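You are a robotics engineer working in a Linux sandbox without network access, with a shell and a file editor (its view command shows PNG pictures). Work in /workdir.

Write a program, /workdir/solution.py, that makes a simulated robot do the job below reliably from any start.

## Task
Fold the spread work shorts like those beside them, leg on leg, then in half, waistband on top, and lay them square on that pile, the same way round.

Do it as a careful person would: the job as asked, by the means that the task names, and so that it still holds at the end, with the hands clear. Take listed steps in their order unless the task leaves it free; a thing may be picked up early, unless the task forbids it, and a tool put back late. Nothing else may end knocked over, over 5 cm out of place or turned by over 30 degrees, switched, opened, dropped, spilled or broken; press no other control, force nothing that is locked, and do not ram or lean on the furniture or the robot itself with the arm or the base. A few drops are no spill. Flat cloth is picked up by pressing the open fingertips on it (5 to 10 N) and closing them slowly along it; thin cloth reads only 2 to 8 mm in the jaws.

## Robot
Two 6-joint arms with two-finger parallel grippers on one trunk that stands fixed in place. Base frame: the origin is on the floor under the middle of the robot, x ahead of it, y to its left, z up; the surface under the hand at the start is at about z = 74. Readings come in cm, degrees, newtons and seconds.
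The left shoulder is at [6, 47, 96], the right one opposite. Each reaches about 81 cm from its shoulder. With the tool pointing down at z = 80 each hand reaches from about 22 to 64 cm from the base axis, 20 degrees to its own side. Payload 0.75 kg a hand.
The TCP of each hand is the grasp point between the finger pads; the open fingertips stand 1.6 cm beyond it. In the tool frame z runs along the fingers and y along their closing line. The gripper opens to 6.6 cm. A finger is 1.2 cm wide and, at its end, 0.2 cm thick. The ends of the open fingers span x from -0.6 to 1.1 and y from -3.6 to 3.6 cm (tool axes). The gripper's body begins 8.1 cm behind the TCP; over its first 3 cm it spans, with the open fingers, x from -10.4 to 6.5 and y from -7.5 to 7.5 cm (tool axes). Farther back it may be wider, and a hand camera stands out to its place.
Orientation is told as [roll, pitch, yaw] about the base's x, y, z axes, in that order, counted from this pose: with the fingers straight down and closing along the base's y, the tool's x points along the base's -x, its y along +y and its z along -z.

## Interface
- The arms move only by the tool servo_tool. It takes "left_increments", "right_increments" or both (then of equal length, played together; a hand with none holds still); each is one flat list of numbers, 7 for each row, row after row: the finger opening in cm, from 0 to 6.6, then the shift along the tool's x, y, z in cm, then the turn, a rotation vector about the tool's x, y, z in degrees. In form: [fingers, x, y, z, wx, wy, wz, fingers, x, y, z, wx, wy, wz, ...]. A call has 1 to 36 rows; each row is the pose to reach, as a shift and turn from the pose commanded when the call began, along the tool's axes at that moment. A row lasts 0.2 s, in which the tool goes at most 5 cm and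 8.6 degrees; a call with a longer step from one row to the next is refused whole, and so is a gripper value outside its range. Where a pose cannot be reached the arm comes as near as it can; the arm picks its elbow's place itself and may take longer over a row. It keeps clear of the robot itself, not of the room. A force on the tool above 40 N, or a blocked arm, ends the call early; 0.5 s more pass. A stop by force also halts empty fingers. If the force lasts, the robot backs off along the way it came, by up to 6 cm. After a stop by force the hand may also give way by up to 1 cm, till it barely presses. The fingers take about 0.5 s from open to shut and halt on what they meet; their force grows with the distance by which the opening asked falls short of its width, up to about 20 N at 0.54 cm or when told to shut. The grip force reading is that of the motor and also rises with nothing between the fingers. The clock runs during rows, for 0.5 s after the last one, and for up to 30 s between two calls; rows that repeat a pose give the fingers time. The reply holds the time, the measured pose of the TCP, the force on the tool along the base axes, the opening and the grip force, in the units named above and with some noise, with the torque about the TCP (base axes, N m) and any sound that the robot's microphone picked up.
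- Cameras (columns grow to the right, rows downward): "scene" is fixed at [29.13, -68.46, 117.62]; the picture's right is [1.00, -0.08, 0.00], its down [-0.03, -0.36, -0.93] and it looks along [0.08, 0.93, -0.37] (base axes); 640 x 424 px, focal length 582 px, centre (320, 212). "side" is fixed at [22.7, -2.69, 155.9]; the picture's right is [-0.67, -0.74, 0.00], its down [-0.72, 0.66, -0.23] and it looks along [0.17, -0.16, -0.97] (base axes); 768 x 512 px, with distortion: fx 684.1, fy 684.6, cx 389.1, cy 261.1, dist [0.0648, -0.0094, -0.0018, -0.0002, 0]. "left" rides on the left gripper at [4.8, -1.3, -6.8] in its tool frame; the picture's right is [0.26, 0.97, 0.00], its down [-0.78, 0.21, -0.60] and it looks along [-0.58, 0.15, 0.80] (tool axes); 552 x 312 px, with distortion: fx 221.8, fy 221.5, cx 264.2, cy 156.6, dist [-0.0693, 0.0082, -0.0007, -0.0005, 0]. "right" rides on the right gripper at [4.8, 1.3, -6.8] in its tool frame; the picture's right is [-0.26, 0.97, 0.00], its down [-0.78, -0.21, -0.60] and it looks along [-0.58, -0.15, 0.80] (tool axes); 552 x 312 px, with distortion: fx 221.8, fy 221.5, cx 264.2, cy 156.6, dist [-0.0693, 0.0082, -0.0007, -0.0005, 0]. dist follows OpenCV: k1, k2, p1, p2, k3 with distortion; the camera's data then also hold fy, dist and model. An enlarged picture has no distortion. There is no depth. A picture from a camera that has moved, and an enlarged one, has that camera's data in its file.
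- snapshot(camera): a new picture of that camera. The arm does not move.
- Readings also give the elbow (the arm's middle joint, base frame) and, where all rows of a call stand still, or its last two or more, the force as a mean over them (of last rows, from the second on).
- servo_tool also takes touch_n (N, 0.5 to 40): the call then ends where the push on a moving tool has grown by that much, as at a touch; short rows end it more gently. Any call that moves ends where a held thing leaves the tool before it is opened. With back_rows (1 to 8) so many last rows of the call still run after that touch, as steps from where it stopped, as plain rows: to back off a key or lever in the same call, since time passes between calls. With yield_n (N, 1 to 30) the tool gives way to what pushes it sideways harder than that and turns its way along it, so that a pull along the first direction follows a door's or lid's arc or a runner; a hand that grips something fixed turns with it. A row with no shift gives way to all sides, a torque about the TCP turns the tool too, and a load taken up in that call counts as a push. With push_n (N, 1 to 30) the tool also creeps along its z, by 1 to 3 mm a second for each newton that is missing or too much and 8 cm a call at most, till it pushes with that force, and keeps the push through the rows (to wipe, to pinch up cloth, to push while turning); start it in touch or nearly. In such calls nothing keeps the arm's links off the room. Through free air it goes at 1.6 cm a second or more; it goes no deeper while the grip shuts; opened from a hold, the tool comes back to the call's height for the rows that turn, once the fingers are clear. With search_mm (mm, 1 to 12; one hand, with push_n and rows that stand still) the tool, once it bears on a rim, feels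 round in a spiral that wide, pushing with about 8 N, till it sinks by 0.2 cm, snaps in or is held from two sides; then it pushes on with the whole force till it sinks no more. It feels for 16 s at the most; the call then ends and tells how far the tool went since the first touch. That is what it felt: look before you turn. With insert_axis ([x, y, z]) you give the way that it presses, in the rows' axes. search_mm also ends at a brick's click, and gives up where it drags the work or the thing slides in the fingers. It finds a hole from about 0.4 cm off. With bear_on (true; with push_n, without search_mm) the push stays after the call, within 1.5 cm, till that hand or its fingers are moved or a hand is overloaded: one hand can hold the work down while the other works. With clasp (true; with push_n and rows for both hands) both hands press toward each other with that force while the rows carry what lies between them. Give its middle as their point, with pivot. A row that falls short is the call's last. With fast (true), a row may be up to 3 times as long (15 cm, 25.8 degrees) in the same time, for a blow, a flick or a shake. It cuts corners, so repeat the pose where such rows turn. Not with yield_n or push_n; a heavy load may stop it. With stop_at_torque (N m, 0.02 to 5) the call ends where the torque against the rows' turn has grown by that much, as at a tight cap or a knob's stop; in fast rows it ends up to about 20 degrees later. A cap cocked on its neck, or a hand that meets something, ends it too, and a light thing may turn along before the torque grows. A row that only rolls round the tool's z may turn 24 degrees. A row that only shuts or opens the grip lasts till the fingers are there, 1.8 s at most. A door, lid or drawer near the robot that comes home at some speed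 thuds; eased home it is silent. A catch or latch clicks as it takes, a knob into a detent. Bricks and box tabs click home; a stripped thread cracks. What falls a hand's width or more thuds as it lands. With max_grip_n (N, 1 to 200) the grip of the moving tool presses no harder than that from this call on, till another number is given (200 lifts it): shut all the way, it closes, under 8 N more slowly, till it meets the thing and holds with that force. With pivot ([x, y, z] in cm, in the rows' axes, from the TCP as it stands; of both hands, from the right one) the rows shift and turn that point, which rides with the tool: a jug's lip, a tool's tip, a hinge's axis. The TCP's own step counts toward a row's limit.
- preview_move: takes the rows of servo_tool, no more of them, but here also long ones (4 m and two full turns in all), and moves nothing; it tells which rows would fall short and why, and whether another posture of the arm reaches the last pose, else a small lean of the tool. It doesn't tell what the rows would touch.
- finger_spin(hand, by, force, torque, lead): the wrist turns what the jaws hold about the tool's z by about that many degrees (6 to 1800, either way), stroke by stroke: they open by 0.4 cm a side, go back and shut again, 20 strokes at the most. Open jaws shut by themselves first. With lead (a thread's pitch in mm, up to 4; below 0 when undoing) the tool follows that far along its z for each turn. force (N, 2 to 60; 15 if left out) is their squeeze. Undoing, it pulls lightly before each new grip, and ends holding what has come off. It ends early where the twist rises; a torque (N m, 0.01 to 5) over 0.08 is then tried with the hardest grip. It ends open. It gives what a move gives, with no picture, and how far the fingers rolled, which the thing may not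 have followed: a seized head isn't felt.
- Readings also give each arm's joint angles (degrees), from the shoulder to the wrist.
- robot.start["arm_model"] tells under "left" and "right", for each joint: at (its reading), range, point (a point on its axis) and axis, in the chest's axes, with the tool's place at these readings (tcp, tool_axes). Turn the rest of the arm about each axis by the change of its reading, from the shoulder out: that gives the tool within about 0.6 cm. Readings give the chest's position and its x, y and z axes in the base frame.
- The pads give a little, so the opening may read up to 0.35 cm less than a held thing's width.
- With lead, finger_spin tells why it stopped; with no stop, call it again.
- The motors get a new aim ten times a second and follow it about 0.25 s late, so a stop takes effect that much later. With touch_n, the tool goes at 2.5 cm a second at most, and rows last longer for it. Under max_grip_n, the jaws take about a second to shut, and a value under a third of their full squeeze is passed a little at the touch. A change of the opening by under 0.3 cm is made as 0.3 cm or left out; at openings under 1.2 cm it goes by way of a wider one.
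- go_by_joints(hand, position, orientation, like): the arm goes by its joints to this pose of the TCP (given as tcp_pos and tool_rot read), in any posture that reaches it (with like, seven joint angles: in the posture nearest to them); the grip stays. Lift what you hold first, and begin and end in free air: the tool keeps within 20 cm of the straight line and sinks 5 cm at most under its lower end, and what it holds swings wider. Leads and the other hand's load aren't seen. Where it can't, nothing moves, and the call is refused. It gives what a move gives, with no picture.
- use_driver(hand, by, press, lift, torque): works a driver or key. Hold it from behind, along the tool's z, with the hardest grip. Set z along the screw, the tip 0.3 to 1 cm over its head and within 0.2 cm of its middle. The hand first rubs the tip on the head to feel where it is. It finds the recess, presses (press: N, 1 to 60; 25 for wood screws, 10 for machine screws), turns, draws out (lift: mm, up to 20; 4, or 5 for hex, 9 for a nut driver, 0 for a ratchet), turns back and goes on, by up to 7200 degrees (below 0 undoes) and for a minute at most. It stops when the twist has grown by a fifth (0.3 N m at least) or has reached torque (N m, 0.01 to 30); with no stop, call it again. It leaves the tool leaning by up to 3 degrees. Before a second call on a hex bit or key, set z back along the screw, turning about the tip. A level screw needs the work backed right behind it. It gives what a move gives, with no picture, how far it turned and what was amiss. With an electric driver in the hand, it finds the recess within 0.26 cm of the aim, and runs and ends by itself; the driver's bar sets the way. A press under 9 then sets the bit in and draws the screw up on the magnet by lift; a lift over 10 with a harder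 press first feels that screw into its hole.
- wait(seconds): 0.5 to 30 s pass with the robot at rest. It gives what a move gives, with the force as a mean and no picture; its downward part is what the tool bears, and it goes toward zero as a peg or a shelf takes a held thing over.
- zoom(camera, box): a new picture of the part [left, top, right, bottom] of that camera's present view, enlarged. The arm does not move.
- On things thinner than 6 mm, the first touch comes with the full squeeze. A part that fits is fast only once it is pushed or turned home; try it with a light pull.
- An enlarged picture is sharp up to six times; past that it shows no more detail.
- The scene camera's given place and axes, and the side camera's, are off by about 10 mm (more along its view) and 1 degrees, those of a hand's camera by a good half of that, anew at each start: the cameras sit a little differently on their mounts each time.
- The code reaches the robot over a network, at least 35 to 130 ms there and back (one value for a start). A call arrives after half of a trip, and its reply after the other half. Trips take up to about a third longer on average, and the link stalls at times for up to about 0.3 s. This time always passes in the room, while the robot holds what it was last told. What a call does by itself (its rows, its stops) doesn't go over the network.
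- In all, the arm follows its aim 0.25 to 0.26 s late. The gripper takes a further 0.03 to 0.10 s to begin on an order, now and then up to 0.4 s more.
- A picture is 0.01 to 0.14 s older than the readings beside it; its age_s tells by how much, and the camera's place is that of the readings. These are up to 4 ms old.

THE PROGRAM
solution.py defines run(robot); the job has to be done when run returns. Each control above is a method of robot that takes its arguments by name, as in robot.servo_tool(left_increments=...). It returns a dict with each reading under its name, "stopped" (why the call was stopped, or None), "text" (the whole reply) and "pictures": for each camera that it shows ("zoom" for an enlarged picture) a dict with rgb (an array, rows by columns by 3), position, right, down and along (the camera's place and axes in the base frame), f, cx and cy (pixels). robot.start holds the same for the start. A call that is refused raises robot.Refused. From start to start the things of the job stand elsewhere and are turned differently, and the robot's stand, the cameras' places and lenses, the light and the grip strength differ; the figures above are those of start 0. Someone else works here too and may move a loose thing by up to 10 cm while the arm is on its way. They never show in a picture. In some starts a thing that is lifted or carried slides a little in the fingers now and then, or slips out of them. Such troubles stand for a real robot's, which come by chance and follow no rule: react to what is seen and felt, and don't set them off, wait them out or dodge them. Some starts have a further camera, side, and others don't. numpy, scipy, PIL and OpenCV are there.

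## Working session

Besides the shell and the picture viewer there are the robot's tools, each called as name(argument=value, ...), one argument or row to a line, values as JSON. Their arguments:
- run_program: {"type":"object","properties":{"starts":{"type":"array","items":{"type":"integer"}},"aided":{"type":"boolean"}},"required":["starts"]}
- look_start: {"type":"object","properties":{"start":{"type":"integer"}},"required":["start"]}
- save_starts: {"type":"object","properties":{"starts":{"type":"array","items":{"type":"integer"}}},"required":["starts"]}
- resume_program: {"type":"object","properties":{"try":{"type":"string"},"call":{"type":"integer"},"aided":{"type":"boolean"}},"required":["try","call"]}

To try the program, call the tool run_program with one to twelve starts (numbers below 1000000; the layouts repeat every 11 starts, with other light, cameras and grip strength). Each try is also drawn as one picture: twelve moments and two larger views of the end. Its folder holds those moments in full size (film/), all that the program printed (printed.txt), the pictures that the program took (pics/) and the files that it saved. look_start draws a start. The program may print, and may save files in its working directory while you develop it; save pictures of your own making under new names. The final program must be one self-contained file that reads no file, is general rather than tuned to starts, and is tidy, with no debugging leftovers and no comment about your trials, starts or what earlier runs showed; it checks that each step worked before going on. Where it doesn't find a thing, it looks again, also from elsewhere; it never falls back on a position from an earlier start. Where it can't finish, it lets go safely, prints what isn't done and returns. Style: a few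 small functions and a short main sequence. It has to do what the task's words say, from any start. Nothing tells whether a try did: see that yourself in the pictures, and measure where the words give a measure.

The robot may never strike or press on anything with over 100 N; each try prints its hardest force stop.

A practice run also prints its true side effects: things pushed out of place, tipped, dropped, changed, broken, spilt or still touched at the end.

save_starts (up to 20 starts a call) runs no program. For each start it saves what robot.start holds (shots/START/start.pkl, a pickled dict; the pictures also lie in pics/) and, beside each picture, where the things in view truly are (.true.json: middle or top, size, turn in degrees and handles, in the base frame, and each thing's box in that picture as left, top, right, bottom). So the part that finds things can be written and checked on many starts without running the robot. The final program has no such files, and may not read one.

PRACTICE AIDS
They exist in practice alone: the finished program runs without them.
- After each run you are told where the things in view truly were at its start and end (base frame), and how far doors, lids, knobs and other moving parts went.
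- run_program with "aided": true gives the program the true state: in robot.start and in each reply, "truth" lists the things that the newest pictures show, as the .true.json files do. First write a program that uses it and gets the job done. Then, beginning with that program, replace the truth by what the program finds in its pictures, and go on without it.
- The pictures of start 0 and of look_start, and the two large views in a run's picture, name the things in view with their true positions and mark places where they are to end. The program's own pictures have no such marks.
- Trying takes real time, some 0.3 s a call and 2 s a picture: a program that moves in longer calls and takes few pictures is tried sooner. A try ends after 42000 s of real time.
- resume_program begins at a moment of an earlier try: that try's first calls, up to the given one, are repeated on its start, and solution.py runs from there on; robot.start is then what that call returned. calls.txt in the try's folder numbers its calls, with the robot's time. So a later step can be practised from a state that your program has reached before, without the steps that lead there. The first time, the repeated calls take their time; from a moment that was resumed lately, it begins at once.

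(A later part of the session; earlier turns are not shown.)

```bash
cd /workdir; cat dev/p_geo.py dev/p_mot.py dev/p_drag.py
```

```text
"""Fold the spread shorts leg on leg and in half, and lay them square on the pile.

Lengths are cm and angles degrees. A point on the table is a complex number x + iy. A hand's
pose is (place of the fingertips, tool axes), as they truly are in the base frame.
"""
from typing import NamedTuple

import cv2
import numpy as np
from scipy.optimize import least_squares
from scipy.spatial import cKDTree
from scipy.spatial.transform import Rotation

HANDS = ("left", "right")
SHOULDER = {"left": np.array([6., 47., 96.]), "right": np.array([6., -47., 96.])}
UPPER_ARM, FOREARM, WRIST_TO_TIP, TCP_TO_TIP = 30.6, 30., 21.6, 1.6
DOWN, UP = np.diag([-1., 1., -1.]), np.array([0., 0., 1.])
OPEN = 6.6
TABLE_Z, CLOTH_Z, PILE_Z = 74., 74.3, 77.2


class Trouble(Exception):
    """A step could not be done."""


# ---------------------------------------------------------------- geometry

def unit(angle):
    return np.exp(1j * np.radians(angle))


def heading(direction):
    return np.degrees(np.angle(direction))


def wrap(angle, period=360):
    return (angle + period / 2) % period - period / 2


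def xyz(point, z=0.):
    return np.array([point.real, point.imag, z])


def plan(place):
    return place[..., 0] + 1j * place[..., 1]


def rotation(vector):
    return cv2.Rodrigues(np.radians(vector))[0]


def turn_of(matrix):
    return Rotation.from_matrix(matrix).as_rotvec(degrees=True)


class Frame(NamedTuple):
    """Where a thing lies on the table; called with one of its own points, it gives that point's place."""
    origin: complex
    angle: float

    def __call__(self, point):
        return self.origin + unit(self.angle) * point

    def own(self, point):
        return (point - self.origin) / unit(self.angle)


def tool(yaw, lean=0., toward=0.):
    """Tool axes with the fingers pointing down and then leaning toward a heading."""
    return rotation(xyz(-1j * unit(toward)) * lean) @ rotation(UP * yaw) @ DOWN


def outward(hand, point):
    return heading(point - plan(SHOULDER[hand]))


def slack(hand, tip, axes):
    """How much farther from its shoulder the wrist could go."""
    wrist = tip - WRIST_TO_TIP * axes[:, 2] - SHOULDER[hand]
    if wrist[2] > 9:
        return UPPER_ARM + FOREARM - .2 - np.linalg.norm(wrist)
    return UPPER_ARM - .4 + np.sqrt(max(0., FOREARM ** 2 - (4.6 - wrist[2]) ** 2)) - abs(plan(wrist))


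def reach(hand, point, z, yaw, lean=0., level=False):
    """A pose at this point that leans away from the shoulder no more than it has to.

    With level, it leans so that both fingertips stay at the same height.
    """
    toward = outward(hand, point)
    if level:
        toward += wrap(yaw - toward, 180)
    tip, leans = xyz(point, z), np.arange(lean, 66., 5.)
    room = np.maximum.accumulate([slack(hand, tip, tool(yaw, each, toward)) for each in leans])
    lean = np.interp(min(2., room[-1] - .3), room, leans)
    return tip - xyz(unit(toward)) * max(0., 1.2 - room[-1]), tool(yaw, lean, toward)


def viewpoint(hand, point, z, target):
    """A pose at this point whose camera sees the target between the open fingers."""
    toward = heading(target - point)
    lean = np.degrees(np.arctan2(abs(target - point) + 5, z + 8 - TABLE_Z)) - 24
    return xyz(point, z), tool(toward + (-14 if hand == "left" else 14), lean, toward)


def joint_twists(hand, tip, axes):
    """Turn and shift of the fingertips (rows) for one degree of each of the arm's joints (columns)."""
    shoulder, wrist = SHOULDER[hand], tip - WRIST_TO_TIP * axes[:, 2]
    span = np.linalg.norm(wrist - shoulder)
    along, hinge = (wrist - shoulder) / span, xyz(1j * unit(outward(hand, plan(wrist))))
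    foot = (span ** 2 + UPPER_ARM ** 2 - FOREARM ** 2) / (2 * span)
    elbow = shoulder + foot * along + np.sqrt(max(0., UPPER_ARM ** 2 - foot ** 2)) * np.cross(along, hinge)
    forearm = (wrist - elbow) / FOREARM
    bend = np.cross(forearm, axes[:, 2])
    pins = np.array([UP, hinge, hinge, forearm, bend / max(np.linalg.norm(bend), .1), axes[:, 2]])
    return np.vstack([pins.T, np.radians(np.cross(pins, tip - [shoulder, shoulder, elbow, wrist, wrist, wrist])).T])

# ---------------------------------------------------------------- moving

def sagged(hand, pose, sign):
    """Where the soft joints bring a commanded pose (sign 1), or the command that ends at a pose (-1)."""
    tip, axes = pose
    arm = plan(tip - SHOULDER[hand])
    out = arm / abs(arm)
    return tip - sign * xyz(out * .02 * (abs(arm) - 20), .022 * (abs(arm) - 20)), rotation(xyz(1j * out) * sign) @ axes


def within_reach(hand, place, axes):
    """The TCP command, drawn in toward the shoulder if the arm is too short for it."""
    short = .3 - slack(hand, place + TCP_TO_TIP * axes[:, 2], axes)
    return place - xyz(unit(outward(hand, plan(place)))) * max(0., 1.2 * short), axes


def raised(pose, shift):
    return pose[0] + (UP * shift if np.isscalar(shift) else shift), pose[1]


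class Rig:
    """The robot, with its readings and commands corrected for the errors of its joints."""

    def __init__(self, robot):
        self.robot, self.reading = robot, robot.start
        self.errors = {hand: np.zeros(12) for hand in HANDS}
        self.opening = dict.fromkeys(HANDS, OPEN)
        self.pressed = dict.fromkeys(HANDS, 0.)

    def read_pose(self, hand):
        axes = Rotation.from_euler("xyz", self.reading[hand + "_tool_rot"], degrees=True).as_matrix() @ DOWN
        return self.reading[hand + "_tcp_pos"] + TCP_TO_TIP * axes[:, 2], axes

    def corrected(self, hand, pose, sign):
        twist = sign * joint_twists(hand, *pose) @ self.errors[hand][:6]
        return pose[0] + twist[3:], rotation(twist[:3]) @ pose[1]

    def pose(self, hand):
        return self.corrected(hand, self.read_pose(hand), 1)

    def point(self, hand):
        return plan(self.pose(hand)[0])

    def gap(self, hand):
        return self.reading[hand + "_finger_gap"]

    def command(self, hand, pose):
        """The TCP command that brings the fingertips to this pose."""
        tip, axes = sagged(hand, self.corrected(hand, pose, -1), -1)
        return tip - TCP_TO_TIP * axes[:, 2], axes

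    def rows(self, ways, step):
        """Each hand's commands, from the present one on, cut into rows that the arms can follow together."""
        rows = {}
        for hand in ways:
            place, axes = self.command(hand, self.pose(hand))
            rows[hand] = [(place + self.pressed[hand] * axes[:, 2], axes, self.opening[hand])]
        for k in range(max(map(len, ways.values()))):
            legs = {}
            for hand, way in ways.items():
                goal, (place, axes, opening) = way[min(k, len(way) - 1)], rows[hand][-1]
                to_place, to_axes = within_reach(hand, *self.command(hand, goal[:2]))
                legs[hand] = place, axes, to_place - place, turn_of(to_axes @ axes.T), (*goal[2:], opening)[0]
            count = int(max(max(np.linalg.norm(leg[2]) / step, np.linalg.norm(leg[3]) / 8) for leg in legs.values())) + 1
            for hand, (place, axes, shift, turn, opening) in legs.items():
                rows[hand] += [(*within_reach(hand, place + shift * s, rotation(turn * s) @ axes), opening)
                               for s in np.arange(1, count + 1) / count]
        return rows

    def move(self, step=4.3, push=None, **ways):
        """Lead hands through lists of poses, each with a finger opening if that is to change.

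        With push, the fingertips press on what is under them. Tells whether the move ran to its end.
        """
        if push:
            self.pressed.update(dict.fromkeys(ways, 0.))
        rows = self.rows(ways, step)
        for first in range(0, max(map(len, rows.values())) - 1, 36):
            call = {"push_n": push} if push else {}
            for hand, ((start, frame, _), *rest) in ((hand, rows[hand][first:first + 37]) for hand in ways):
                call[hand + "_increments"] = [float(value) for place, axes, opening in rest for value in
                                              (opening, *frame.T @ (place - start), *turn_of(frame.T @ axes))]
                self.opening[hand] = rest[-1][2]
            self.reading = self.robot.servo_tool(**call)
            whole = not self.reading["stopped"] and "short by" not in self.reading["text"]
            self.pressed.update(dict.fromkeys(ways, 1.2 if push and whole else 0.))
            if not whole:
                return False
        return True

    def settle(self, **goals):
        """Take up what is left between the hands and their goals."""
        for _ in range(2):
            if all(np.linalg.norm(self.pose(hand)[0] - goal[0]) < .4 for hand, goal in goals.items()):
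                return
            self.move(**{hand: [goal] for hand, goal in goals.items()})

    def look(self, hand):
        return View(hand, self.robot.snapshot(camera=hand)["pictures"][hand], self.read_pose(hand), self.errors)


def touch_down(rig, spots, opening):
    """Bring open fingertips just over their spots; gives the poses from which they creep onto them."""
    hover = {hand: raised(spot, 1.4) for hand, spot in spots.items()}
    ways = {}
    for hand, spot in spots.items():
        tip, axes = rig.pose(hand)
        ways[hand] = [(xyz(plan(tip), max(tip[2], spot[0][2] + 6)), axes, opening),
                      raised(spot, 6), raised(spot, 3.5), raised(spot, 2.2)]
    rig.move(**ways)
    rig.move(**{hand: [pose] for hand, pose in hover.items()})
    return {hand: (tip - axes[:, 2] * (rig.pose(hand)[0][2] - tip[2]) / -axes[2, 2], axes)
            for hand, (tip, axes) in spots.items()}


def pinch(rig, spots, opening, push, drift=0j):
    """Press the open fingertips on the cloth and close them along it, shifting by drift meanwhile."""
    starts = touch_down(rig, spots, opening)
    closing = np.r_[np.zeros(5), np.linspace(0, 1, 7), 1, 1]
    rig.move(push=push, **{hand: [(*raised(start, xyz(drift * s)), opening * (1 - s)) for s in closing]
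                           for hand, start in starts.items()})
    for _ in range(2):
        if max(map(rig.gap, spots)) > 1.2:
            rig.move(push=push, **{hand: [(*rig.pose(hand), rig.gap(hand) * s) for s in (1, 1, .6, .3, 0, 0, 0)]
                                   for hand in spots})



def let_go(rig, *hands):
    """Open the fingers where they are and rise clear of the cloth."""
    poses = {hand: rig.pose(hand) for hand in hands}
    rig.move(**{hand: [(*pose, max(3.5, rig.opening[hand]))] * 3 + [(*raised(pose, 3), OPEN), raised(pose, 9)]
                for hand, pose in poses.items()})


def search(rig, outline, guess, least, radius=12., swing=16, **lookouts):
    """Find an outline near the guess from lookouts (point, height, target), and from beside them if need be.

    Gives its frame and the views; least is the share of it that has to be seen.
    """
    for shift in (0, 7, 7j, -7j):
        poses = {hand: viewpoint(hand, point + shift, z + abs(shift) / 2, target)
                 for hand, (point, z, target) in lookouts.items()}
        ways = {hand: [raised(rig.pose(hand), max(0., 83 - rig.pose(hand)[0][2])), pose]
                for hand, pose in poses.items() if np.linalg.norm(rig.pose(hand)[0] - pose[0]) > 2}
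        if ways:
            rig.move(**ways)
        views = [rig.look(hand) for hand in lookouts]
        frame, share = find(views, outline, guess, radius, swing)
        if share > least:
            return frame, views
    raise Trouble(f"could not find {outline.name}")
# ---------------------------------------------------------------- dragging

FOLD, INNER_GRASP, OUTER_GRASP = 19.3, 4.3, 25.8


def bearing_points():
    """Where the folded shorts bear on their ground, from the corner by which they are dragged."""
    grid = (np.arange(2, 48, 4)[:, None] + 1j * np.arange(2, 32, 4)).ravel()
    border = np.float32(np.c_[HALF.real, HALF.imag])
    grid = np.array([p for p in grid if cv2.pointPolygonTest(border, (p.real, p.imag), False) > 0])
    return abs(grid.real - FOLD) - 2.7 + 1j * (OUTER_GRASP - grid.imag)


BEARING = bearing_points()


def trail(paths, angle, pile):
    """The packet's heading at each point of these paths (rows) when its corner is led along them.

    At each step it turns so that friction takes the least work; the pile holds harder than the table.
    """
    angles = [np.full(len(paths), float(angle))]
    load = 1 + np.tanh((abs(BEARING) - 8.4) / 3)
    for here, there in zip(paths.T[:-1], paths.T[1:]):
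        move, turn = (there - here)[:, None], np.zeros(len(paths))
        for _ in range(6):
            arms = BEARING * unit(angles[-1] + np.degrees(turn) / 2)[:, None]
            over = pile.own(arms + (here + there)[:, None] / 2)
            on_pile = (1 + np.tanh((16.8 - abs(over.real)) / 2)) * (1 + np.tanh((18.8 - abs(over.imag)) / 2))
            drag = load * (1 + 2 * on_pile) / (abs(move + 1j * turn[:, None] * arms) + .05 * abs(move) + 1e-6)
            turn = -(drag * (move / (1j * arms)).real * abs(arms) ** 2).sum(1) / (drag * abs(arms) ** 2).sum(1)
        angles.append(angles[-1] + np.degrees(turn))
    return np.array(angles).T


def plan_drag(start, angle, goal, pile):
    """A curve to the goal that leaves the packet square to the pile, and the packet's headings along it.

    The corner may only pull: led toward either of its edges, it would buckle the cloth.
    """
    s = np.linspace(0, 1, int(abs(goal - start) / 2.2) + 4)
    random = np.random.default_rng(0)
    bends, spread = np.array([1 / 3, 2 / 3], complex), .4
    for _ in range(5):
        tried = bends + spread * np.r_[[[0, 0]], plan(random.normal(size=(60, 2, 2)))]
        paths = start + (goal - start) * (tried @ [3 * s * (1 - s) ** 2, 3 * s ** 2 * (1 - s)] + s ** 3)
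        angles = trail(paths, angle, pile)
        steps = np.diff(paths) / unit((angles[:, 1:] + angles[:, :-1]) / 2)
        buckling = sum(weight * np.maximum(0, (steps / unit(way)).real) for way, weight in ((90, 2), (112, .5), (17, .5)))
        beyond = np.maximum(0, abs(paths - plan(SHOULDER["right"])) - 68) + np.maximum(0, 26 - paths.real)
        cost = .5 * abs(angles[:, -1] - pile.angle) + (buckling + .08 * abs(steps)).sum(1) + beyond.sum(1)
        best = cost.argmin()
        bends, spread = tried[best], .55 * spread
    return paths[best], angles[best]
```

```bash
cd /workdir; cat dev/p_vis.py; cat dev/mk.sh dev/var.py dev/dbg2.py
```

```text
# ---------------------------------------------------------------- seeing

def colours(rgb):
    """For each pixel: how blue it is beside the pale table, whether it is cloth, whether it is table."""
    image = cv2.GaussianBlur(rgb.astype(np.float32), (0, 0), .8)
    warm = image[..., 0] - .5 * image[..., 2]
    r, g, b = cv2.split(image / np.median(image[warm > .8 * np.percentile(warm, 95)], 0))
    cloth = ((b - r > .245) & (b - g > .17 * (b + .15))).astype(np.uint8)
    return b - r, cv2.morphologyEx(cloth, cv2.MORPH_OPEN, np.ones((3, 3))), (b - r < .11) & (r > .55)


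def sample(image, pixels):
    return cv2.remap(np.float32(image), np.float32(pixels.real), np.float32(pixels.imag), cv2.INTER_LINEAR)


def cloth_edges(rgb):
    """Pixels where cloth borders on the table, and the outward direction at each."""
    blue, cloth, table = colours(rgb)
    dark = (blue > .15).astype(np.uint8)
    contours = [c[::3, 0] for c in cv2.findContours(dark, cv2.RETR_LIST, cv2.CHAIN_APPROX_NONE)[0] if len(c) > 40]
    column, row = np.vstack(contours + [[0, 0]]).T
    down, right = np.gradient(-cv2.GaussianBlur(np.float32(dark), (0, 0), 2))
    pixels, out = column + 1j * row, unit(heading(right[row, column] + 1j * down[row, column]))

    def across(image, steps):
        return sample(image, pixels[:, None] + out[:, None] * np.array(steps))

    good = (across(cloth, [-3, -5, -7]).sum(1) > 1.5) & (across(table, [4, 6]).sum(1) > .9)
    ramp = across(blue, np.arange(-3, 4.01, .25))
    ramp = np.clip((ramp - ramp[:, -1:]) / np.maximum(ramp[:, :1] - ramp[:, -1:], .1), 0, 1)
    return (pixels + out * (.25 * ramp.sum(1) - 3.125))[good], out[good]


class View:
    """A picture from a hand's camera with the cloth edges in it."""

    def __init__(self, hand, picture, pose, errors):
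        self.hand, self.picture, self.pose, self.errors = hand, picture, pose, errors
        self.twists = joint_twists(hand, *pose)
        self.lens = np.array([[picture["f"], 0, picture["cx"] - .5],
                              [0, picture.get("fy", picture["f"]), picture["cy"] - .5], [0, 0, 1]])
        self.dist = np.array(picture.get("dist", np.zeros(5)), float)
        pixels, out = cloth_edges(picture["rgb"])
        self.rays, self.outer_rays = self.ray(pixels), self.ray(pixels + out)

    def ray(self, pixels):
        rays = np.ones((len(pixels), 3))
        if len(pixels):
            rays[:, :2] = cv2.undistortPoints(np.c_[pixels.real, pixels.imag][:, None], self.lens, self.dist)[:, 0]
        return rays

    def camera(self):
        """The camera's true place and axes, given the errors of the joints and of its mount."""
        (tip, axes), error = self.pose, self.errors[self.hand]
        twist = self.twists @ error[:6] + np.r_[axes @ error[6:9], axes @ error[9:]]
        turn = rotation(twist[:3])
        place = tip + twist[3:] + turn @ (self.picture["position"] - tip)
        return place, turn @ np.array([self.picture[name] for name in ("right", "down", "along")]).T

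    def ground(self, rays, z):
        place, axes = self.camera()
        rays = rays @ axes.T
        return plan(place) + plan(rays) * (z - place[2]) / np.minimum(rays[:, 2], -1e-3)

    def pixels(self, points, z):
        place, axes = self.camera()
        seen = (np.c_[points.real, points.imag, np.broadcast_to(z, points.shape)] - place) @ axes
        seen[:, 2] = np.maximum(seen[:, 2], .5 * abs(plan(seen)))
        return plan(cv2.projectPoints(seen, np.zeros(3), np.zeros(3), self.lens, self.dist)[0][:, 0])

    def edges(self, z):
        """The edges, taken to lie at height z: their points, outward normals and uncertainty."""
        points = self.ground(self.rays, z)
        step = self.ground(self.outer_rays, z) - points
        along = self.ground(self.rays + np.cross(UP, self.outer_rays - self.rays), z) - points
        normals = 1j * unit(heading(along))
        width = (step / normals).real
        return points, normals * np.sign(width), np.hypot(.7 * width, .15)


def edges_of(views, z):
    return [np.concatenate(part) for part in zip(*(view.edges(z) for view in views))]


class Outline:
    """A thing's border as close points with outward normals, from its corners in clockwise order."""

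    def __init__(self, name, corners, z=CLOTH_Z, closed=True):
        self.name, corners = name, np.array(corners, complex)
        sides = list(zip(corners, np.roll(corners, -1)))[:None if closed else -1]
        runs = [(a + (b - a) * s, 1j * (b - a) / abs(b - a))
                for a, b in sides for s in np.arange(.1, abs(b - a), .25) / abs(b - a)]
        (self.points, self.normals), self.corners, self.z = np.array(runs).T, corners, z
        self.tree = cKDTree(self.key(self.points, self.normals))

    @staticmethod
    def key(points, normals):
        return np.c_[points.real, points.imag, 1.5 * normals.real, 1.5 * normals.imag]

    def pair(self, frame, points, normals, gate):
        """Which of the edge points belong to this outline, and to which of its points."""
        normals = normals / unit(frame.angle)
        index = self.tree.query(self.key(frame.own(points), normals))[1]
        good = (abs(frame.own(points) - self.points[index]) < gate) & ((normals / self.normals[index]).real > .8)
        return good, index[good]

    def misfit(self, frame, points, index):
        return ((frame.own(points) - self.points[index]) / self.normals[index]).real


def vote(views, outline, guess, radius, swing):
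    """The rough frame, near the guess, in which most of the seen edges lie on the outline."""
    points, normals, doubt = edges_of(views, outline.z)
    keep = np.unique(np.round(points[doubt < .8] / 1.5), return_index=True)[1]
    points, normals = points[doubt < .8][keep], normals[doubt < .8][keep]
    bins = np.arange(-radius - .75, radius + 1.5, 1.5)
    best = (0, guess)
    for angle in guess.angle + np.arange(-swing, swing + 1, 4):
        seen, own = np.nonzero((normals[:, None] / (outline.normals[::4] * unit(angle))).real > .95)
        shifts = points[seen] - outline.points[::4][own] * unit(angle) - guess.origin
        votes = cv2.GaussianBlur(np.histogram2d(shifts.real, shifts.imag, bins)[0], (0, 0), .9)
        i, j = np.unravel_index(votes.argmax(), votes.shape)
        if votes[i, j] > best[0]:
            best = (votes[i, j], Frame(guess.origin + complex(bins[i] + .75, bins[j] + .75), angle))
    return best[1]


def align(views, outline, frame, gates=(3., 2., 1.2, 1.)):
    """Fit the outline to the seen edges; gives its frame and the share of it that was seen there."""
    points, normals, doubt = edges_of(views, outline.z)
    for gate in gates:
        good, index = outline.pair(frame, points, normals, gate)
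        for _ in range(3):
            miss = outline.misfit(frame, points[good], index)
            weight = 1 / np.hypot(doubt[good], miss * 1.5 / gate)
            normal, arm = outline.normals[index], outline.points[index]
            rows = np.c_[normal.real, normal.imag, np.radians((1j * arm / normal).real)] * weight[:, None]
            x, y, angle = np.linalg.solve(rows.T @ rows + np.diag([1, 1, .1]), rows.T @ (miss * weight))
            frame = Frame(frame(complex(x, y)), frame.angle + angle)
    return frame, len(np.unique(index // 8)) / (len(outline.points) / 8)


def find(views, outline, guess, radius=12., swing=16):
    return align(views, outline, vote(views, outline, guess, radius, swing))


def calibrate(views, outline, frame, errors):
    """Fit the arms' joint and camera errors so that all views show the outline in one place."""
    spread = np.tile([1., .7, .7, 2.5, 2., 1.7, .45, .45, .45, .4, .4, .4], 2)

    def take(x):
        errors.update(left=x[:12].copy(), right=x[12:24].copy())
        return Frame(complex(x[24], x[25]), x[26])

    def residuals(x):
        placed = take(x)
        points = np.concatenate([view.ground(view.rays, outline.z) for view in views])[good]
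        return np.r_[outline.misfit(placed, points, index) * weight, x[:24] / spread]

    x = np.r_[np.zeros(24), frame.origin.real, frame.origin.imag, frame.angle]
    for gate in (7., 5., 3.5, 2.5, 1.5, 1., .8):
        frame = take(x)
        points, normals, doubt = edges_of(views, outline.z)
        good, index = outline.pair(frame, points, normals, gate * (doubt < .8))
        weight = .3 / np.hypot(doubt[good], outline.misfit(frame, points[good], index) * 1.5 / gate) / max(1, gate)
        x = least_squares(residuals, x, max_nfev=3).x
    frame = take(x)
    points, normals, doubt = edges_of(views, outline.z)
    near, close = (outline.pair(frame, points, normals, gate * (doubt < .8))[0] for gate in (3., .7))
    return frame, close.sum() / max(near.sum(), 1)


def excess(views, outline, frame):
    """How far cloth is seen to stick out beyond the outline."""
    points, _, doubt = edges_of(views, outline.z)
    border = np.float32(np.c_[outline.corners.real, outline.corners.imag])
    beyond = np.array([-cv2.pointPolygonTest(border, (p.real, p.imag), True) for p in frame.own(points[doubt < .8])])
    return np.percentile(np.r_[0, beyond[beyond < 12]], 97)


# The left half of the spread shorts from crotch to waist: x runs from the hems to the waistband.
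HALF = np.array([19, 18.2 + 1.1j, 16.3 + 1.9j, .1 + 3.6j, 31.7j, 16.8 + 30.4j, 19.2 + 28.7j, 23.9 + 28.3j,
                 29.8 + 26.7j, 35.5 + 24.5j, 40 + 22.3j, 43.8 + 20.1j, 48 + 19.7j, 47.8])
HEM, WAIST = HALF[4], HALF[12]
SPREAD = Outline("the spread shorts", np.r_[HALF, HALF[-2:0:-1].conj()])
LOWER_LEG = Outline("the right leg", HALF[:0:-1].conj(), closed=False)
LOOSE_LEG = Outline("the hem of the left leg", HALF[3:9], closed=False)
LEG_ON_LEG = Outline("the shorts folded leg on leg", HALF[::-1].conj())
# The folded shorts about the corner in which their centre fold meets the waistband.
PACKET = Outline("the folded shorts", [-22 - .7j, -12, 0, -17j], 74.8, closed=False)
# The top of the pile about its middle, with the waistband toward x.
PILE = Outline("the pile", [13.3 + 15.1j, 13 - 3.8j, 8.9 - 4.1j, 5.9 - 5.9j, 5.9 - 13.3j, 4.6 - 13.9j, 4.2 - 15.2j,
                            -6.8 - 14.3j, -11.4 - 13.4j, -13.8 - 12j, -15 - 9.9j, -13.1 + 15.6j, 15.1j], 76.6)
cd /workdir && python3 dev/build.py p_geo.py p_vis.py p_mot.py p_drag.py p_job.py var.py dbg2.py
_a = dict(HEM_AIM=1.8 + 2.4j); _b = dict(NIP=4., NIP_PUSH=10, HEM_AIM=2.6 + 3.7j)
VARIANTS = {2: _a, 5: dict(_a, DRAG_Z=83.5), 9: dict(_a, DRAG_Z=81), 4: _b, 6: _b, 29: dict(_b, DRAG_Z=83.5)}

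import pickle, time, sys, traceback
np.set_printoptions(precision=1, suppress=True, linewidth=200)
LOG = open('log.txt', 'w', buffering=1); SHOTS = []; SPY = []
def fmt(x):
    if isinstance(x, Frame): return f'F({fmt(complex(x.origin))},{x.angle:.1f})'
    if isinstance(x, (complex, float)): return str(np.round(x, 1))
    if isinstance(x, (tuple, list)): return '(' + ' '.join(fmt(y) for y in x if not isinstance(y, list) or not y or not isinstance(y[0], View)) + ')'
    if isinstance(x, np.ndarray): return str(np.round(x, 1)) if x.size < 9 else f'[{fmt(x[0])}..{fmt(x[-1])}]'
    return str(x)
def log(*a): print(*map(fmt, a), file=LOG)
def stage():
    f = sys._getframe(); names = []
    while f: names.append(f.f_code.co_name); f = f.f_back
    return ([n for n in names if n in STAGES] or ['end'])[-1]
STAGES = 'survey slide_into_reach lay_waist_over lay_hem_over check_leg_on_leg find_pile fold_in_half drag_onto_pile check_pile'.split()
class Spy:
    def __init__(s, r): s.r = r; s.start = r.start; s.Refused = r.Refused; s.truth = r.start.get('truth'); s.last = r.start; s.rig = None; s.n = 1; s.conv = None
    def keep(s, r, cam, key):
        s.n += 1; s.truth = r.get('truth'); tag = stage()
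        SHOTS.append(dict(tag=tag, cam=cam, zoom=key == 'zoom', pic=r['pictures'][key], state={k: v for k, v in s.last.items() if k not in ('pictures', 'truth')}, truth=s.truth, errors={h: e.copy() for h, e in s.rig.errors.items()}, call=s.n))
        T = true_shorts(s)
        if T and s.conv and cam in HANDS and key != 'zoom': P = np.array(T['own_corners'] + [T['neck']]); log(f' #{s.n} {tag} {cam}', s.conv(plan(P)), P[:, 2], T['top_z'])
        return r
    def snapshot(s, camera): return s.keep(s.r.snapshot(camera=camera), camera, camera)
    def zoom(s, camera, box): return s.keep(s.r.zoom(camera=camera, box=box), camera, 'zoom')
    def servo_tool(s, **k):
        s.n += 1; t = s.last['t']; s.last = l = s.r.servo_tool(**k); s.rig.reading = l
        extra = [x for x in l['text'].split('\n') if not x.startswith(('left_', 'right_', 't:', 'chest')) and 'joints allow' not in x]
        out = f"  #{s.n} t={l['t']:.1f} ({l['t']-t:.1f})"
        for h in HANDS:
            if h + '_increments' in k: out += f" n={len(k[h+'_increments'])//7} {h[0].upper()} {s.rig.pose(h)[0]} rot={np.round(l[h+'_tool_rot']).astype(int)} F={np.round(l[h+'_ft_force']).astype(int)} gap={l[h+'_finger_gap']}"
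        log(out, 'push' if 'push_n' in k else '', str(extra) if extra else ''); return l
def true_shorts(spy):
    T = [t for t in spy.truth or [] if 'own_corners' in t]
    return T[0] if T else None
def traced(name, after=None):
    inner = globals()[name]
    def outer(*a, **k):
        r = inner(*a, **k); log('>', name, *[x.name for x in a if isinstance(x, Outline)], r)
        if after: after(r)
        return r
    globals()[name] = outer
def _surveyed(S):
    spy = SPY[0]; T = [t for t in spy.start.get('truth') or [] if 'own_corners' in t]
    if not T: return
    C0 = plan(np.array(T[0]['own_corners'])); T0 = Frame(complex((C0[0] + C0[1]) / 2), float(heading(C0[2] + C0[3] - C0[0] - C0[1])))
    spy.conv = lambda p: S(T0.own(p)); print('calib', f'Frame(origin=({complex(S.origin).real}+{complex(S.origin).imag}j), angle=({float(S.angle)}))', f'Frame(origin=({T0.origin.real}+{T0.origin.imag}j), angle=({T0.angle}))', file=LOG)
def _extra(*cams):
    def take(r):
        for c in cams:
            try: SPY[0].snapshot(c)
            except SPY[0].Refused: pass
    return take
_Rig = Rig
def Rig(robot): robot.rig = _Rig(robot); return robot.rig
traced('survey', _surveyed); traced('lay_hem_over', _extra('scene', 'side')); traced('fold_in_half', _extra('scene', 'side')); traced('carry_over', _extra('right'))
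for _n in 'calibrate find excess packet_heading plan_drag check_leg_on_leg find_pile'.split(): traced(_n)
_run = run
def run(robot):
    sid = start_id(robot); log('start', sid, str(VARIANTS.get(sid, ''))); globals().update(VARIANTS.get(sid, {})); spy = Spy(robot); SPY.append(spy)
    def say(*a, **k):
        _print(*a, **k)
        if not k: _print('PRINT', *a, file=LOG)
    import builtins; _print = builtins.print; globals()['print'] = say
    try:
        _run(spy)
        spy.snapshot('right'); T = true_shorts(spy); P = [t for t in spy.truth or [] if 'own_corners' not in t and t['centre'][2] > 75.6]
        if T and P:
            P = Frame(complex(*P[0]['centre'][:2]), P[0]['yaw'] + 90); log('RESULT', P, P.own(plan(np.array(T['own_corners'] + [T['neck']]))), 'rect', P.own(plan(np.array(T['corners']))), 'top', T['top_z'], T['lies_open'])
        spy.zoom('left', [176, 60, 376, 200])
    except Exception: log(traceback.format_exc()); raise
    finally: pickle.dump(SHOTS, open('shots.pkl', 'wb'))
```

```bash
cd /workdir; cat runs/016_start8/log.txt | cut -c1-260
```

```text
start 8 
  #4 t=2.5 (2.5) n=8 L [ 30.2  25.8 111.8] rot=[  2  -7 -59] F=[ 5 -6  5] gap=6.59 n=8 R [ 30.1 -26.  111.3] rot=[-2 -6 58] F=[ 0 -1 -6] gap=6.59  
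  #7 t=4.8 (2.3) n=8 L [ 47.5  40.6 104.1] rot=[   5  -20 -115] F=[-10  -2  -4] gap=6.59 n=8 R [ 48.1 -39.7 104.6] rot=[ -6 -20 116] F=[-12   1  -4] gap=6.59  
  #10 t=8.0 (3.2) n=12 L [27.5 20.1 92.3] rot=[  6 -22 -26] F=[-3  7 -1] gap=6.59 n=12 R [ 27.9 -20.2  92.2] rot=[ -5 -23  26] F=[-1 -5  1] gap=6.59  
  #13 t=11.2 (3.2) n=12 L [55.  23.8 96.9] rot=[   4  -17 -114] F=[-16   4  -4] gap=6.59 n=12 R [ 54.3 -23.3  96.7] rot=[ -3 -17 114] F=[-15  -5  -3] gap=6.59  
  #16 t=13.4 (2.2) n=7 L [36.1 44.3 95.3] rot=[  6 -23 -70] F=[7 1 2] gap=6.59 n=7 R [ 36.1 -44.4  96. ] rot=[ -6 -23  70] F=[7 0 2] gap=6.59  
> calibrate the spread shorts (F((22.8-8.5j),-0.3) 1.0)
> survey F((22.8-8.5j),-0.3)
calib Frame(origin=(22.810632248485994+-8.471435249994329j), angle=(-0.3303205364163531)) Frame(origin=(22.5+-8.000000000000002j), angle=(-0.299035799966839))
  #19 t=17.1 (3.7) n=13 L [46.2  9.7 76.7] rot=[  2   3 -59] F=[-9  9  3] gap=6.59  
  #20 t=17.9 (0.8) n=1 L [46.6  9.4 75.6] rot=[  3   2 -60] F=[-6  6  2] gap=6.59  
  #21 t=22.5 (4.6) n=20 L [46.  45.4 74.3] rot=[  1   2 -61] F=[ 7 -5  9] gap=6.59 push 
  #22 t=23.7 (1.2) n=3 L [45.2 46.2 82. ] rot=[ -1   4 -60] F=[ 0 -1 -4] gap=6.59  
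  #23 t=25.9 (2.2) n=8 L [42.9 42.6 99.9] rot=[  4  -2 -38] F=[ 0  1 -4] gap=6.59 n=8 R [ 42.3 -20.2 103.6] rot=[ -2 -19  92] F=[-9 -5 -5] gap=6.59  
 #24 slide_into_reach left [21.6+58.3j 22.1 -4.6j 69.1 +7.2j 69.6+46.7j 69.4+27.1j] [74.2 74.5 74.5 75.  74.2] 75.7
 #25 slide_into_reach right [21.6+58.3j 22.1 -4.6j 69.1 +7.2j 69.6+46.7j 69.4+27.1j] [74.2 74.5 74.5 75.  74.2] 75.7
> find the spread shorts (F((22.1+27.4j),0.1) 0.7)
  #26 t=29.0 (3.1) n=11 L [69.1 44.3 77.8] rot=[  1 -21 -37] F=[-11   0   4] gap=3.2  
  #27 t=29.8 (0.8) n=1 L [68.5 45.  75.8] rot=[  1 -21 -38] F=[2 0 3] gap=3.2  
  #28 t=33.2 (3.4) n=14 L [68.2 44.6 74.8] rot=[  1 -22 -37] F=[10  2  9] gap=0.43 push 
  #29 t=34.4 (1.2) n=3 L [66.8 44.1 76.5] rot=[  0 -19 -37] F=[14  1 -5] gap=0.35  
 #30 lay_waist_over right [22.7+58.9j 22.2 -3.7j 70.1 +7.9j 67.6+44.7j 70.1+27.8j] [74.2 74.4 74.5 76.3 74.2] 77.3
> find the right leg (F((22.7+28.2j),-0.5) 0.7)
  #31 t=38.3 (3.9) n=16 L [69.  11.2 78.8] rot=[  2 -42 -30] F=[2 0 2] gap=0.31  
  #32 t=39.1 (0.8) n=1 L [68.7 11.2 77.5] rot=[  1 -42 -29] F=[ 1 -1  4] gap=0.31  
> carry_over True
 #33 lay_waist_over right [49.5+53.4j 22.2 -3.7j 70.2 +7.9j 69.8+12.j  70.2+27.5j] [74.5 74.4 74.5 77.5 74.7] 78.6
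  #34 t=41.5 (2.4) n=6 L [68.2 11.2 83.9] rot=[  1 -40 -29] F=[ 0  0 -5] gap=6.59  
  #35 t=44.5 (3.0) n=12 L [ 36.2  40.5 100.3] rot=[  3  -2 -13] F=[ 7 -3  2] gap=6.59  
 #36 lay_hem_over left [49.5+53.4j 22.2 -3.7j 70.2 +7.9j 70.3+10.9j 70.2+27.5j] [74.5 74.4 74.5 77.  74.6] 77.9
> find the hem of the left leg (F((25.5+33j),-49.6) 0.9)
  #37 t=47.2 (2.7) n=9 L [48.4 50.8 76.6] rot=[  2   3 -13] F=[-7 -1  3] gap=3.2  
  #38 t=48.1 (0.9) n=1 L [49.1 50.7 75.5] rot=[  2   2 -13] F=[-9  0  3] gap=3.2  
  #39 t=51.5 (3.4) n=14 L [49.7 50.5 74.3] rot=[  3   1 -13] F=[ 5  4 11] gap=0.43 push 
  #40 t=53.2 (1.7) n=3 L [48.7 49.4 77.3] rot=[  2   3 -13] F=[ 5  1 -5] gap=0.2  
 #41 lay_hem_over right [48.6+50.3j 22.2 -3.7j 70.2 +7.9j 70.1+11.2j 70.2+27.5j] [76.5 74.4 74.5 77.1 74.5] 78.4
> find the right leg (F((22.8+28.2j),-0.6) 0.7)
  #42 t=58.5 (5.3) n=23 L [24.9 -0.1 77. ] rot=[  5   8 -14] F=[-5 13  2] gap=0.2  
  #43 t=59.3 (0.8) n=1 L [24.8 -0.5 76.8] rot=[  4   8 -14] F=[-4 11  2] gap=0.2  
> carry_over True
 #44 lay_hem_over right [25.4 +0.2j 22.2 -3.7j 70.2 +7.9j 68.7 +8.7j 70.2+27.4j] [76.9 74.4 74.3 76.1 74.8] 78.6
  #45 t=62.4 (3.1) n=9 L [22.2 -6.8 83.7] rot=[  5   8 -13] F=[ 2 -6 -3] gap=6.55  
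> lay_hem_over F((22.8+28.2j),-0.6)
  #48 t=65.8 (3.4) n=13 L [ 36.4  34.7 101.8] rot=[  2  -5 -65] F=[ 1 -1 -4] gap=6.55  
 #49 check_leg_on_leg left [24.3 +0.6j 22.2 -3.7j 70.2 +7.9j 68.7 +8.7j 70.2+27.4j] [75.8 74.4 74.3 76.1 74.7] 77.4
 #50 check_leg_on_leg right [24.3 +0.6j 22.2 -3.7j 70.2 +7.9j 68.7 +8.7j 70.2+27.4j] [75.8 74.4 74.3 76.1 74.7] 77.4
> find the shorts folded leg on leg (F((22.7+28.2j),-1.0) 0.9)
> excess the shorts folded leg on leg 2.3
> check_leg_on_leg F((22.8+28.2j),-0.6)
  #51 t=68.7 (2.9) n=11 R [ 27.8 -48.2 108. ] rot=[ 2 -8 13] F=[5 1 4] gap=6.59  
 #52 find_pile right [24.3 +0.6j 22.2 -3.7j 70.2 +7.9j 68.7 +8.7j 70.2+27.4j] [75.8 74.4 74.3 76.1 74.7] 77.4
> find the pile (F((43.3-64.1j),0.4) 0.9)
  #53 t=70.6 (1.9) n=6 R [ 33.9 -63.8 105.9] rot=[ 3  4 12] F=[-6  5 -5] gap=6.59  
 #54 find_pile right [24.3 +0.6j 22.2 -3.7j 70.2 +7.9j 68.7 +8.7j 70.2+27.4j] [75.8 74.4 74.3 76.1 74.7] 77.4
> find the pile (F((43.7-64.5j),0.7) 1.0)
> find_pile F((43.7-64.5j),0.7)
  #55 t=74.6 (4.0) n=16 L [42.  23.6 90.8] rot=[ -1 -22 -90] F=[-8  3 -1] gap=6.55 n=16 R [41.9  1.8 89.8] rot=[  4 -15  86] F=[-13 -15  -3] gap=6.59  
  #56 t=76.4 (1.8) n=6 L [42.4 23.2 76.9] rot=[ -1 -24 -92] F=[-1  1  4] gap=6.55 n=6 R [42.1  2.4 77.2] rot=[  2 -12  86] F=[2 2 3] gap=6.59  
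  #57 t=77.3 (0.9) n=1 L [42.2 23.4 75.8] rot=[ -2 -23 -92] F=[ 2 -1  2] gap=6.55 n=1 R [41.7  2.1 75.7] rot=[  2 -12  86] F=[-3 -4  3] gap=6.59  
  #58 t=86.5 (9.2) n=14 L [42.3 23.7 74.6] rot=[ -2 -24 -92] F=[-2  0 13] gap=0.9 n=14 R [41.7  3.1 74.4] rot=[  2 -12  87] F=[ 6  8 12] gap=0.9 push 
  #59 t=88.1 (1.6) n=5 L [43.7 23.7 80.6] rot=[ 19  -9 -95] F=[ 0 -2 -6] gap=0.86 n=5 R [43.3  1.6 80. ] rot=[-2 -8 88] F=[-9 -5 -2] gap=0.86  
  #60 t=90.3 (2.2) n=8 L [ 55.   23.5 104.2] rot=[ 23  -8 -91] F=[-12   4  -5] gap=0.86 n=8 R [ 54.5   1.8 102.2] rot=[-29 -31  95] F=[ 0  2 -7] gap=0.78  
  #61 t=92.2 (1.9) n=7 L [ 65.1  16.7 103.2] rot=[ 31 -17 -86] F=[-18   7  -7] gap=0.82 n=7 R [ 68.1  -5.1 105.1] rot=[-59 -28 110] F=[-10  -3  -1] gap=0.66  
  #62 t=96.4 (4.2) n=18 L [38.3 13.1 77.4] rot=[ 16 -18 -86] F=[ 6 -6 -2] gap=0.82 n=18 R [41.6 -9.5 77.2] rot=[-7 -8 94] F=[10 11 -3] gap=0.51  
  #63 t=99.4 (3.0) n=6 L [37.6 13.6 85.4] rot=[ 16 -17 -85] F=[-1  1 -6] gap=6.59  
> fold_in_half 8.0
  #66 t=102.0 (2.6) n=9 L [ 41.2  36.9 104.2] rot=[  4 -14 -75] F=[-1  0 -4] gap=6.59  
 #67 drag_onto_pile left [51.3 -9.4j 58.6 -8.1j 66.4 +2.6j 65.1 +0.9j 64.1+19.5j] [74.1 74.5 74.3 75.7 77.1] 79.6
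> find the folded shorts (F((64.5+20.8j),6.2) 0.9)
> plan_drag ([(41.5-9.7j)..(30.1-75.9j)] [6.2..0.7])
  #68 t=106.2 (4.2) n=17 L [ 42.6  10.2 110. ] rot=[   2   -8 -100] F=[ 7 -5  0] gap=6.59 n=17 R [ 49.6 -47.4  81.7] rot=[ -9   4 128] F=[ 1  1 -1] gap=0.51  
 #69 drag_onto_pile left [60.3-39.1j 65.8-19.4j 60.9-10.1j 64.3-26.j  52.6-10.7j] [74.1 74.3 74.5 75.7 75.8] 83.6
> packet_heading 48.3
> plan_drag ([(49.6-47.4j)..(30.1-75.9j)] [48.3..0.7])
  #70 t=108.9 (2.7) n=10 L [ 37.9   2.  110.2] rot=[  8 -21 -88] F=[ 11 -13   7] gap=6.59 n=10 R [ 46.6 -62.5  81.8] rot=[ -8   6 119] F=[11 -2 -3] gap=0.51  
 #71 drag_onto_pile left [58.5-53.5j 66.1-34.5j 61.6-24.9j 63.8-42.9j 54. -26.1j] [76.8 74.2 74.5 75.8 75.7] 83.7
> packet_heading 43.2
> plan_drag ([(46.6-62.5j)..(30.1-75.9j)] [43.2..1.1])
  #72 t=111.5 (2.6) n=9 L [ 37.6   1.9 109.9] rot=[  8 -26 -94] F=[ 10 -12   6] gap=6.59 n=9 R [ 39.2 -72.9  81.2] rot=[ -7   7 106] F=[ 8 -5 -4] gap=0.51  
 #73 drag_onto_pile left [53.6-66.2j 64.4-48.1j 62.4-38.6j 60.9-57.j  55.1-39.1j] [77.3 74.1 74.5 77.5 75.4] 83.1
> packet_heading 30.8
> plan_drag ([39.2-72.9j 37.1-73.9j 35.4-74.6j 33.9-75.1j 32.8-75.4j 31.8-75.6j 30.9-75.8j 30.1-75.9j] [30.8 25.2 20.9 17.5 14.8 12.5 10.6  8.8])
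> plan_drag ([39.2-72.9j 38.2-74.2j 37.3-75.1j 36.4-75.9j 35.6-76.4j 34.6-76.8j 33.4-77.2j 31.9-77.7j] [30.8 28.2 26.2 24.3 22.3 20.  17.3 13.9])
  #74 t=113.6 (2.1) n=7 L [ 37.9   2.1 110.4] rot=[   9  -28 -100] F=[-2  1 -3] gap=6.59 n=7 R [ 31.8 -77.7  80.1] rot=[-7  8 99] F=[ 6 -5 -3] gap=0.51  
  #75 t=114.4 (0.8) n=1 R [ 32. -78.  80.] rot=[-7  9 99] F=[2 0 3] gap=0.51  
  #76 t=115.2 (0.8) n=1 R [ 31.8 -77.7  79.4] rot=[-7  8 99] F=[2 0 3] gap=0.51  
  #77 t=117.1 (1.9) n=6 R [ 30.9 -77.5  87.2] rot=[-6  6 98] F=[-1  1 -5] gap=6.59  
  #78 t=120.1 (3.0) n=12 R [ 34.9 -65.2 105.9] rot=[ 2  3 13] F=[-4  2 -6] gap=6.59  
 #79 check_pile right [47.3-74.2j 61.2-53.7j 60.3-45.9j 56.2-65.5j 53.3-46.4j] [77.3 74.5 75.  79.  77.9] 80.1
> find the pile (F((43.8-64.5j),-0.4) 0.6)
> excess the pile 4.9
PRINT The job is not done: the shorts do not lie square on the pile
  #80 t=122.1 (2.0) n=6 L [ 36.3   4.3 119.7] rot=[  9 -29 -99] F=[-11  10 -12] gap=6.59 n=6 R [ 34.7 -64.7 115.2] rot=[ 2  2 14] F=[-8  4 -9] gap=6.59  
 #81 end right [47.3-74.2j 61.2-53.7j 60.3-45.9j 56.2-65.5j 53.3-46.4j] [77.3 74.5 75.  79.  77.9] 80.1
RESULT F((43.8-64.2j),1.0) [ 3.  -9.6j 17.3+10.7j 16.5+18.5j 12.1 -1.j   9.5+18.1j] rect [-12.2-13.6j  12.6 -1.2j   9. +25.2j -18.3+11.2j] top 80.1 0.4
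```

```bash
cd /workdir; cat dev/raw.py dev/ends.py dev/ev.py; ls runs; for s in 0 2 4 5 7 8 9 10 29; do echo == $s; grep -E "RESULT|PRINT" runs/016_start$s/log.txt | cut -c1-300; done
```

```text
# raw.py cols w cam tags pick run ... : raw pictures (pick: python index expr on the matches; cam 'zoom' for zooms)
import sys; sys.path.insert(0,'/workdir/dev')
from tv import *
ims=[]
for r in sys.argv[6:]:
    Q=[q for q in load(r) if ('zoom' if q['zoom'] else q['cam']) in sys.argv[3].split(',') and q['tag'] in sys.argv[4].split(',')]
    for q in eval('Q'+sys.argv[5]):
        im=q['pic']['rgb'].copy(); cv2.putText(im,f"{r[4:]} {q['tag']} #{q['call']}",(4,22),0,im.shape[1]/800,(255,0,0),2); ims.append(im)
sheet(ims,'/workdir/view/s.png',int(sys.argv[1]),int(sys.argv[2]))
# ends.py run-prefix : top view of the end state with the pile's true box, and the oblique zoom
import sys; sys.path.insert(0,'/workdir/dev')
from ev import *
import os
ims=[]
for d in sorted(glob.glob(f'/workdir/runs/{sys.argv[1]}_start*'),key=lambda d:int(d.split('start')[-1])):
    n=os.path.basename(d)
    if sys.argv[2:] and n.split('start')[-1] not in sys.argv[2:]: continue
    r=Run(n); Q=r.shots('check_pile',['right'])
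    if not Q: continue
    P=r.pile(Q[0]); im,f=topview(view(Q[0]),P,(-20,20,-20,20),8,78.5)
    cv2.polylines(im,[np.array([f(P(p)) for p in (13.9+15.85j,13.9-15.85j,-13.9-15.85j,-13.9+15.85j)])],True,(255,0,0),1)
    cv2.putText(im,n[4:],(4,14),0,.5,(255,0,0),1); z=[q for q in r.S if q['zoom']][-1]['pic']['rgb']; z=cv2.resize(z,(457,320),interpolation=cv2.INTER_AREA)[:,68:388]
    ims+=[im,z]
sheet(ims,'/workdir/view/s.png',6,320)
import sys; sys.path.insert(0,'/workdir/dev')
from tv import *
import re
np.set_printoptions(precision=1,suppress=True,linewidth=220)
class Run:
    def __init__(s,r):
        s.name=r; s.S=load(r); s.L=open(f'/workdir/runs/{r}/log.txt').read()
        c=[l for l in s.L.split('\n') if l.startswith('calib')][0].replace('np.float64','').replace('np.complex128','')
        s.Sf,s.T0=[eval(x) for x in re.findall(r"Frame\(origin=\([^)]*\), angle=\([^)]*\)\)",c)]
    def conv(s,p): return s.Sf(s.T0.own(p))
    def shots(s,tag,cam=None,zoom=False): return [q for q in s.S if q['tag']==tag and (cam is None or q['cam'] in cam) and q['zoom']==zoom]
    def C(s,Q):
        T=[shorts(q) for q in Q if shorts(q)]
        return s.conv(plan(np.array(T[0]['own_corners']+[T[0]['neck']]))) if T else None
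    def pile(s,q):
        P=[t for t in q['truth'] or [] if 'own_corners' not in t and t['centre'][2]>75.6]
        return Frame(s.conv(complex(*P[0]['centre'][:2])),P[0]['yaw']+90+s.Sf.angle-s.T0.angle) if P else None
def tip(q,h):
    p=rd(q['state'],h); tw=joint_twists(h,*p)@q['errors'][h][:6]; return p[0]+tw[3:]
def r1(*a): return ' '.join(str(np.round(x,1)) if not isinstance(x,str) else x for x in a)
def scatter(sets,box,s,outline=None):
    x0,x1,y0,y1=box; im=np.full((int((x1-x0)*s),int((y1-y0)*s),3),255,np.uint8); f=lambda p:(int((y1-p.imag)*s),int((x1-p.real)*s))
    for g in range(-100,100,5):
        cv2.line(im,f(complex(g,y0)),f(complex(g,y1)),(225,225,225) if g else (150,150,150)); cv2.line(im,f(complex(x0,g)),f(complex(x1,g)),(225,225,225) if g else (150,150,150))
    for k,P in enumerate(sets):
        c=tuple(int(v) for v in cv2.cvtColor(np.uint8([[[k*37%180,255,200]]]),cv2.COLOR_HSV2RGB)[0,0])
        for p in P: cv2.circle(im,f(p),1,c,-1)
    if outline is not None: cv2.polylines(im,[np.array([f(p) for p in outline])],False,(0,0,0),1)
    return im
002_start14
003_start10
004_start10
005_start7
007_start18
007_start29
007_start51
007_start62
007_start7
008_start7
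009_start18
009_start29
009_start51
009_start62
009_start7
010_start18
010_start29
010_start51
010_start62
010_start7
010_start84
011_start18
011_start29
011_start51
011_start62
011_start7
011_start84
012_start7
013_start7
014_start0
014_start1
014_start10
014_start11
014_start2
014_start3
014_start4
014_start5
014_start6
014_start7
014_start8
014_start9
015_start1
015_start10
015_start18
015_start2
015_start29
015_start3
015_start4
015_start5
015_start51
015_start6
015_start7
015_start8
016_start0
016_start1
016_start10
016_start2
016_start29
016_start3
016_start4
016_start5
016_start6
016_start7
016_start8
016_start9
== 0
RESULT F((53.7-60.1j),-5.0) [ 0.7-11.5j  4.1-14.1j 13.  -4.6j 11.  -3.4j 13. +14.8j] rect [  4.1-14.1j  13. +14.8j -15.6+14.3j -15.5-12.j ] top 80.6 0.3
== 2
RESULT F((49.2-42.6j),-15.0) [ 2.7-14.8j  1.7-15.3j 12.5 -2.2j 10.1 -6.1j 11.7+12.8j] rect [  2.6-14.9j  11.6+14.5j -14.5+15.5j -16.7-13.4j] top 80.0 0.3
== 4
RESULT F((52-43.3j),1.0) [-3.8-14.6j -0.7-15.2j 12.4 -3.2j 10.3 -6.1j 13.2+12.1j] rect [ 11.2 -6.5j  13.1+13.6j -14.2+15.3j -18.7-13.j ] top 80.1 0.3
== 5
RESULT F((54-48.7j),-15.0) [ 1.2 -9.4j  3.9-13.1j 12.8 +0.5j 10.3 -2.8j 10.2+16.4j] rect [  3.9-13.1j  10.1+17.6j -18.3+12.2j -15.1-12.j ] top 81.2 0.3
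== 7
RESULT F((49.8-45.9j),-19.0) [-1.2-13.5j  2.2-15.j  13.  -2.9j 11.1 -4.3j 12.9+14.1j] rect [  2.2-15.j   12.9+14.9j -14.8+14.7j -16.5-12.3j] top 81.1 0.3
== 8
PRINT The job is not done: the shorts do not lie square on the pile
RESULT F((43.8-64.2j),1.0) [ 3.  -9.6j 17.3+10.7j 16.5+18.5j 12.1 -1.j   9.5+18.1j] rect [-12.2-13.6j  12.6 -1.2j   9. +25.2j -18.3+11.2j] top 80.1 0.4
== 9
RESULT F((43.6-47.4j),-7.0) [ 0.1 -4.7j  3.2-14.1j 13.2 -1.3j 10.6 -4.2j 11.4+14.5j] rect [  3.2-14.1j  11.4+16.j  -15.6+14.3j -15.6-11.5j] top 80.9 0.3
== 10
RESULT F((40.9-44.2j),-9.0) [ 0.8-13.3j  2.9-13.8j 13.2 -3.1j 12.1 -3.6j 13.2+15.2j] rect [  2.9-13.8j  13. +15.4j -15.3+15.j  -15.8-13.j ] top 80.3 0.3
== 29
RESULT F((49.8-45.9j),-19.0) [-2.3-15.3j  1.1-13.5j 12.5 -0.6j  9.3 -5.3j 10.8+12.5j] rect [  1.1-13.5j  10.9+14.8j -16.1+14.9j -18.3-14.5j] top 79.9 0.3
```

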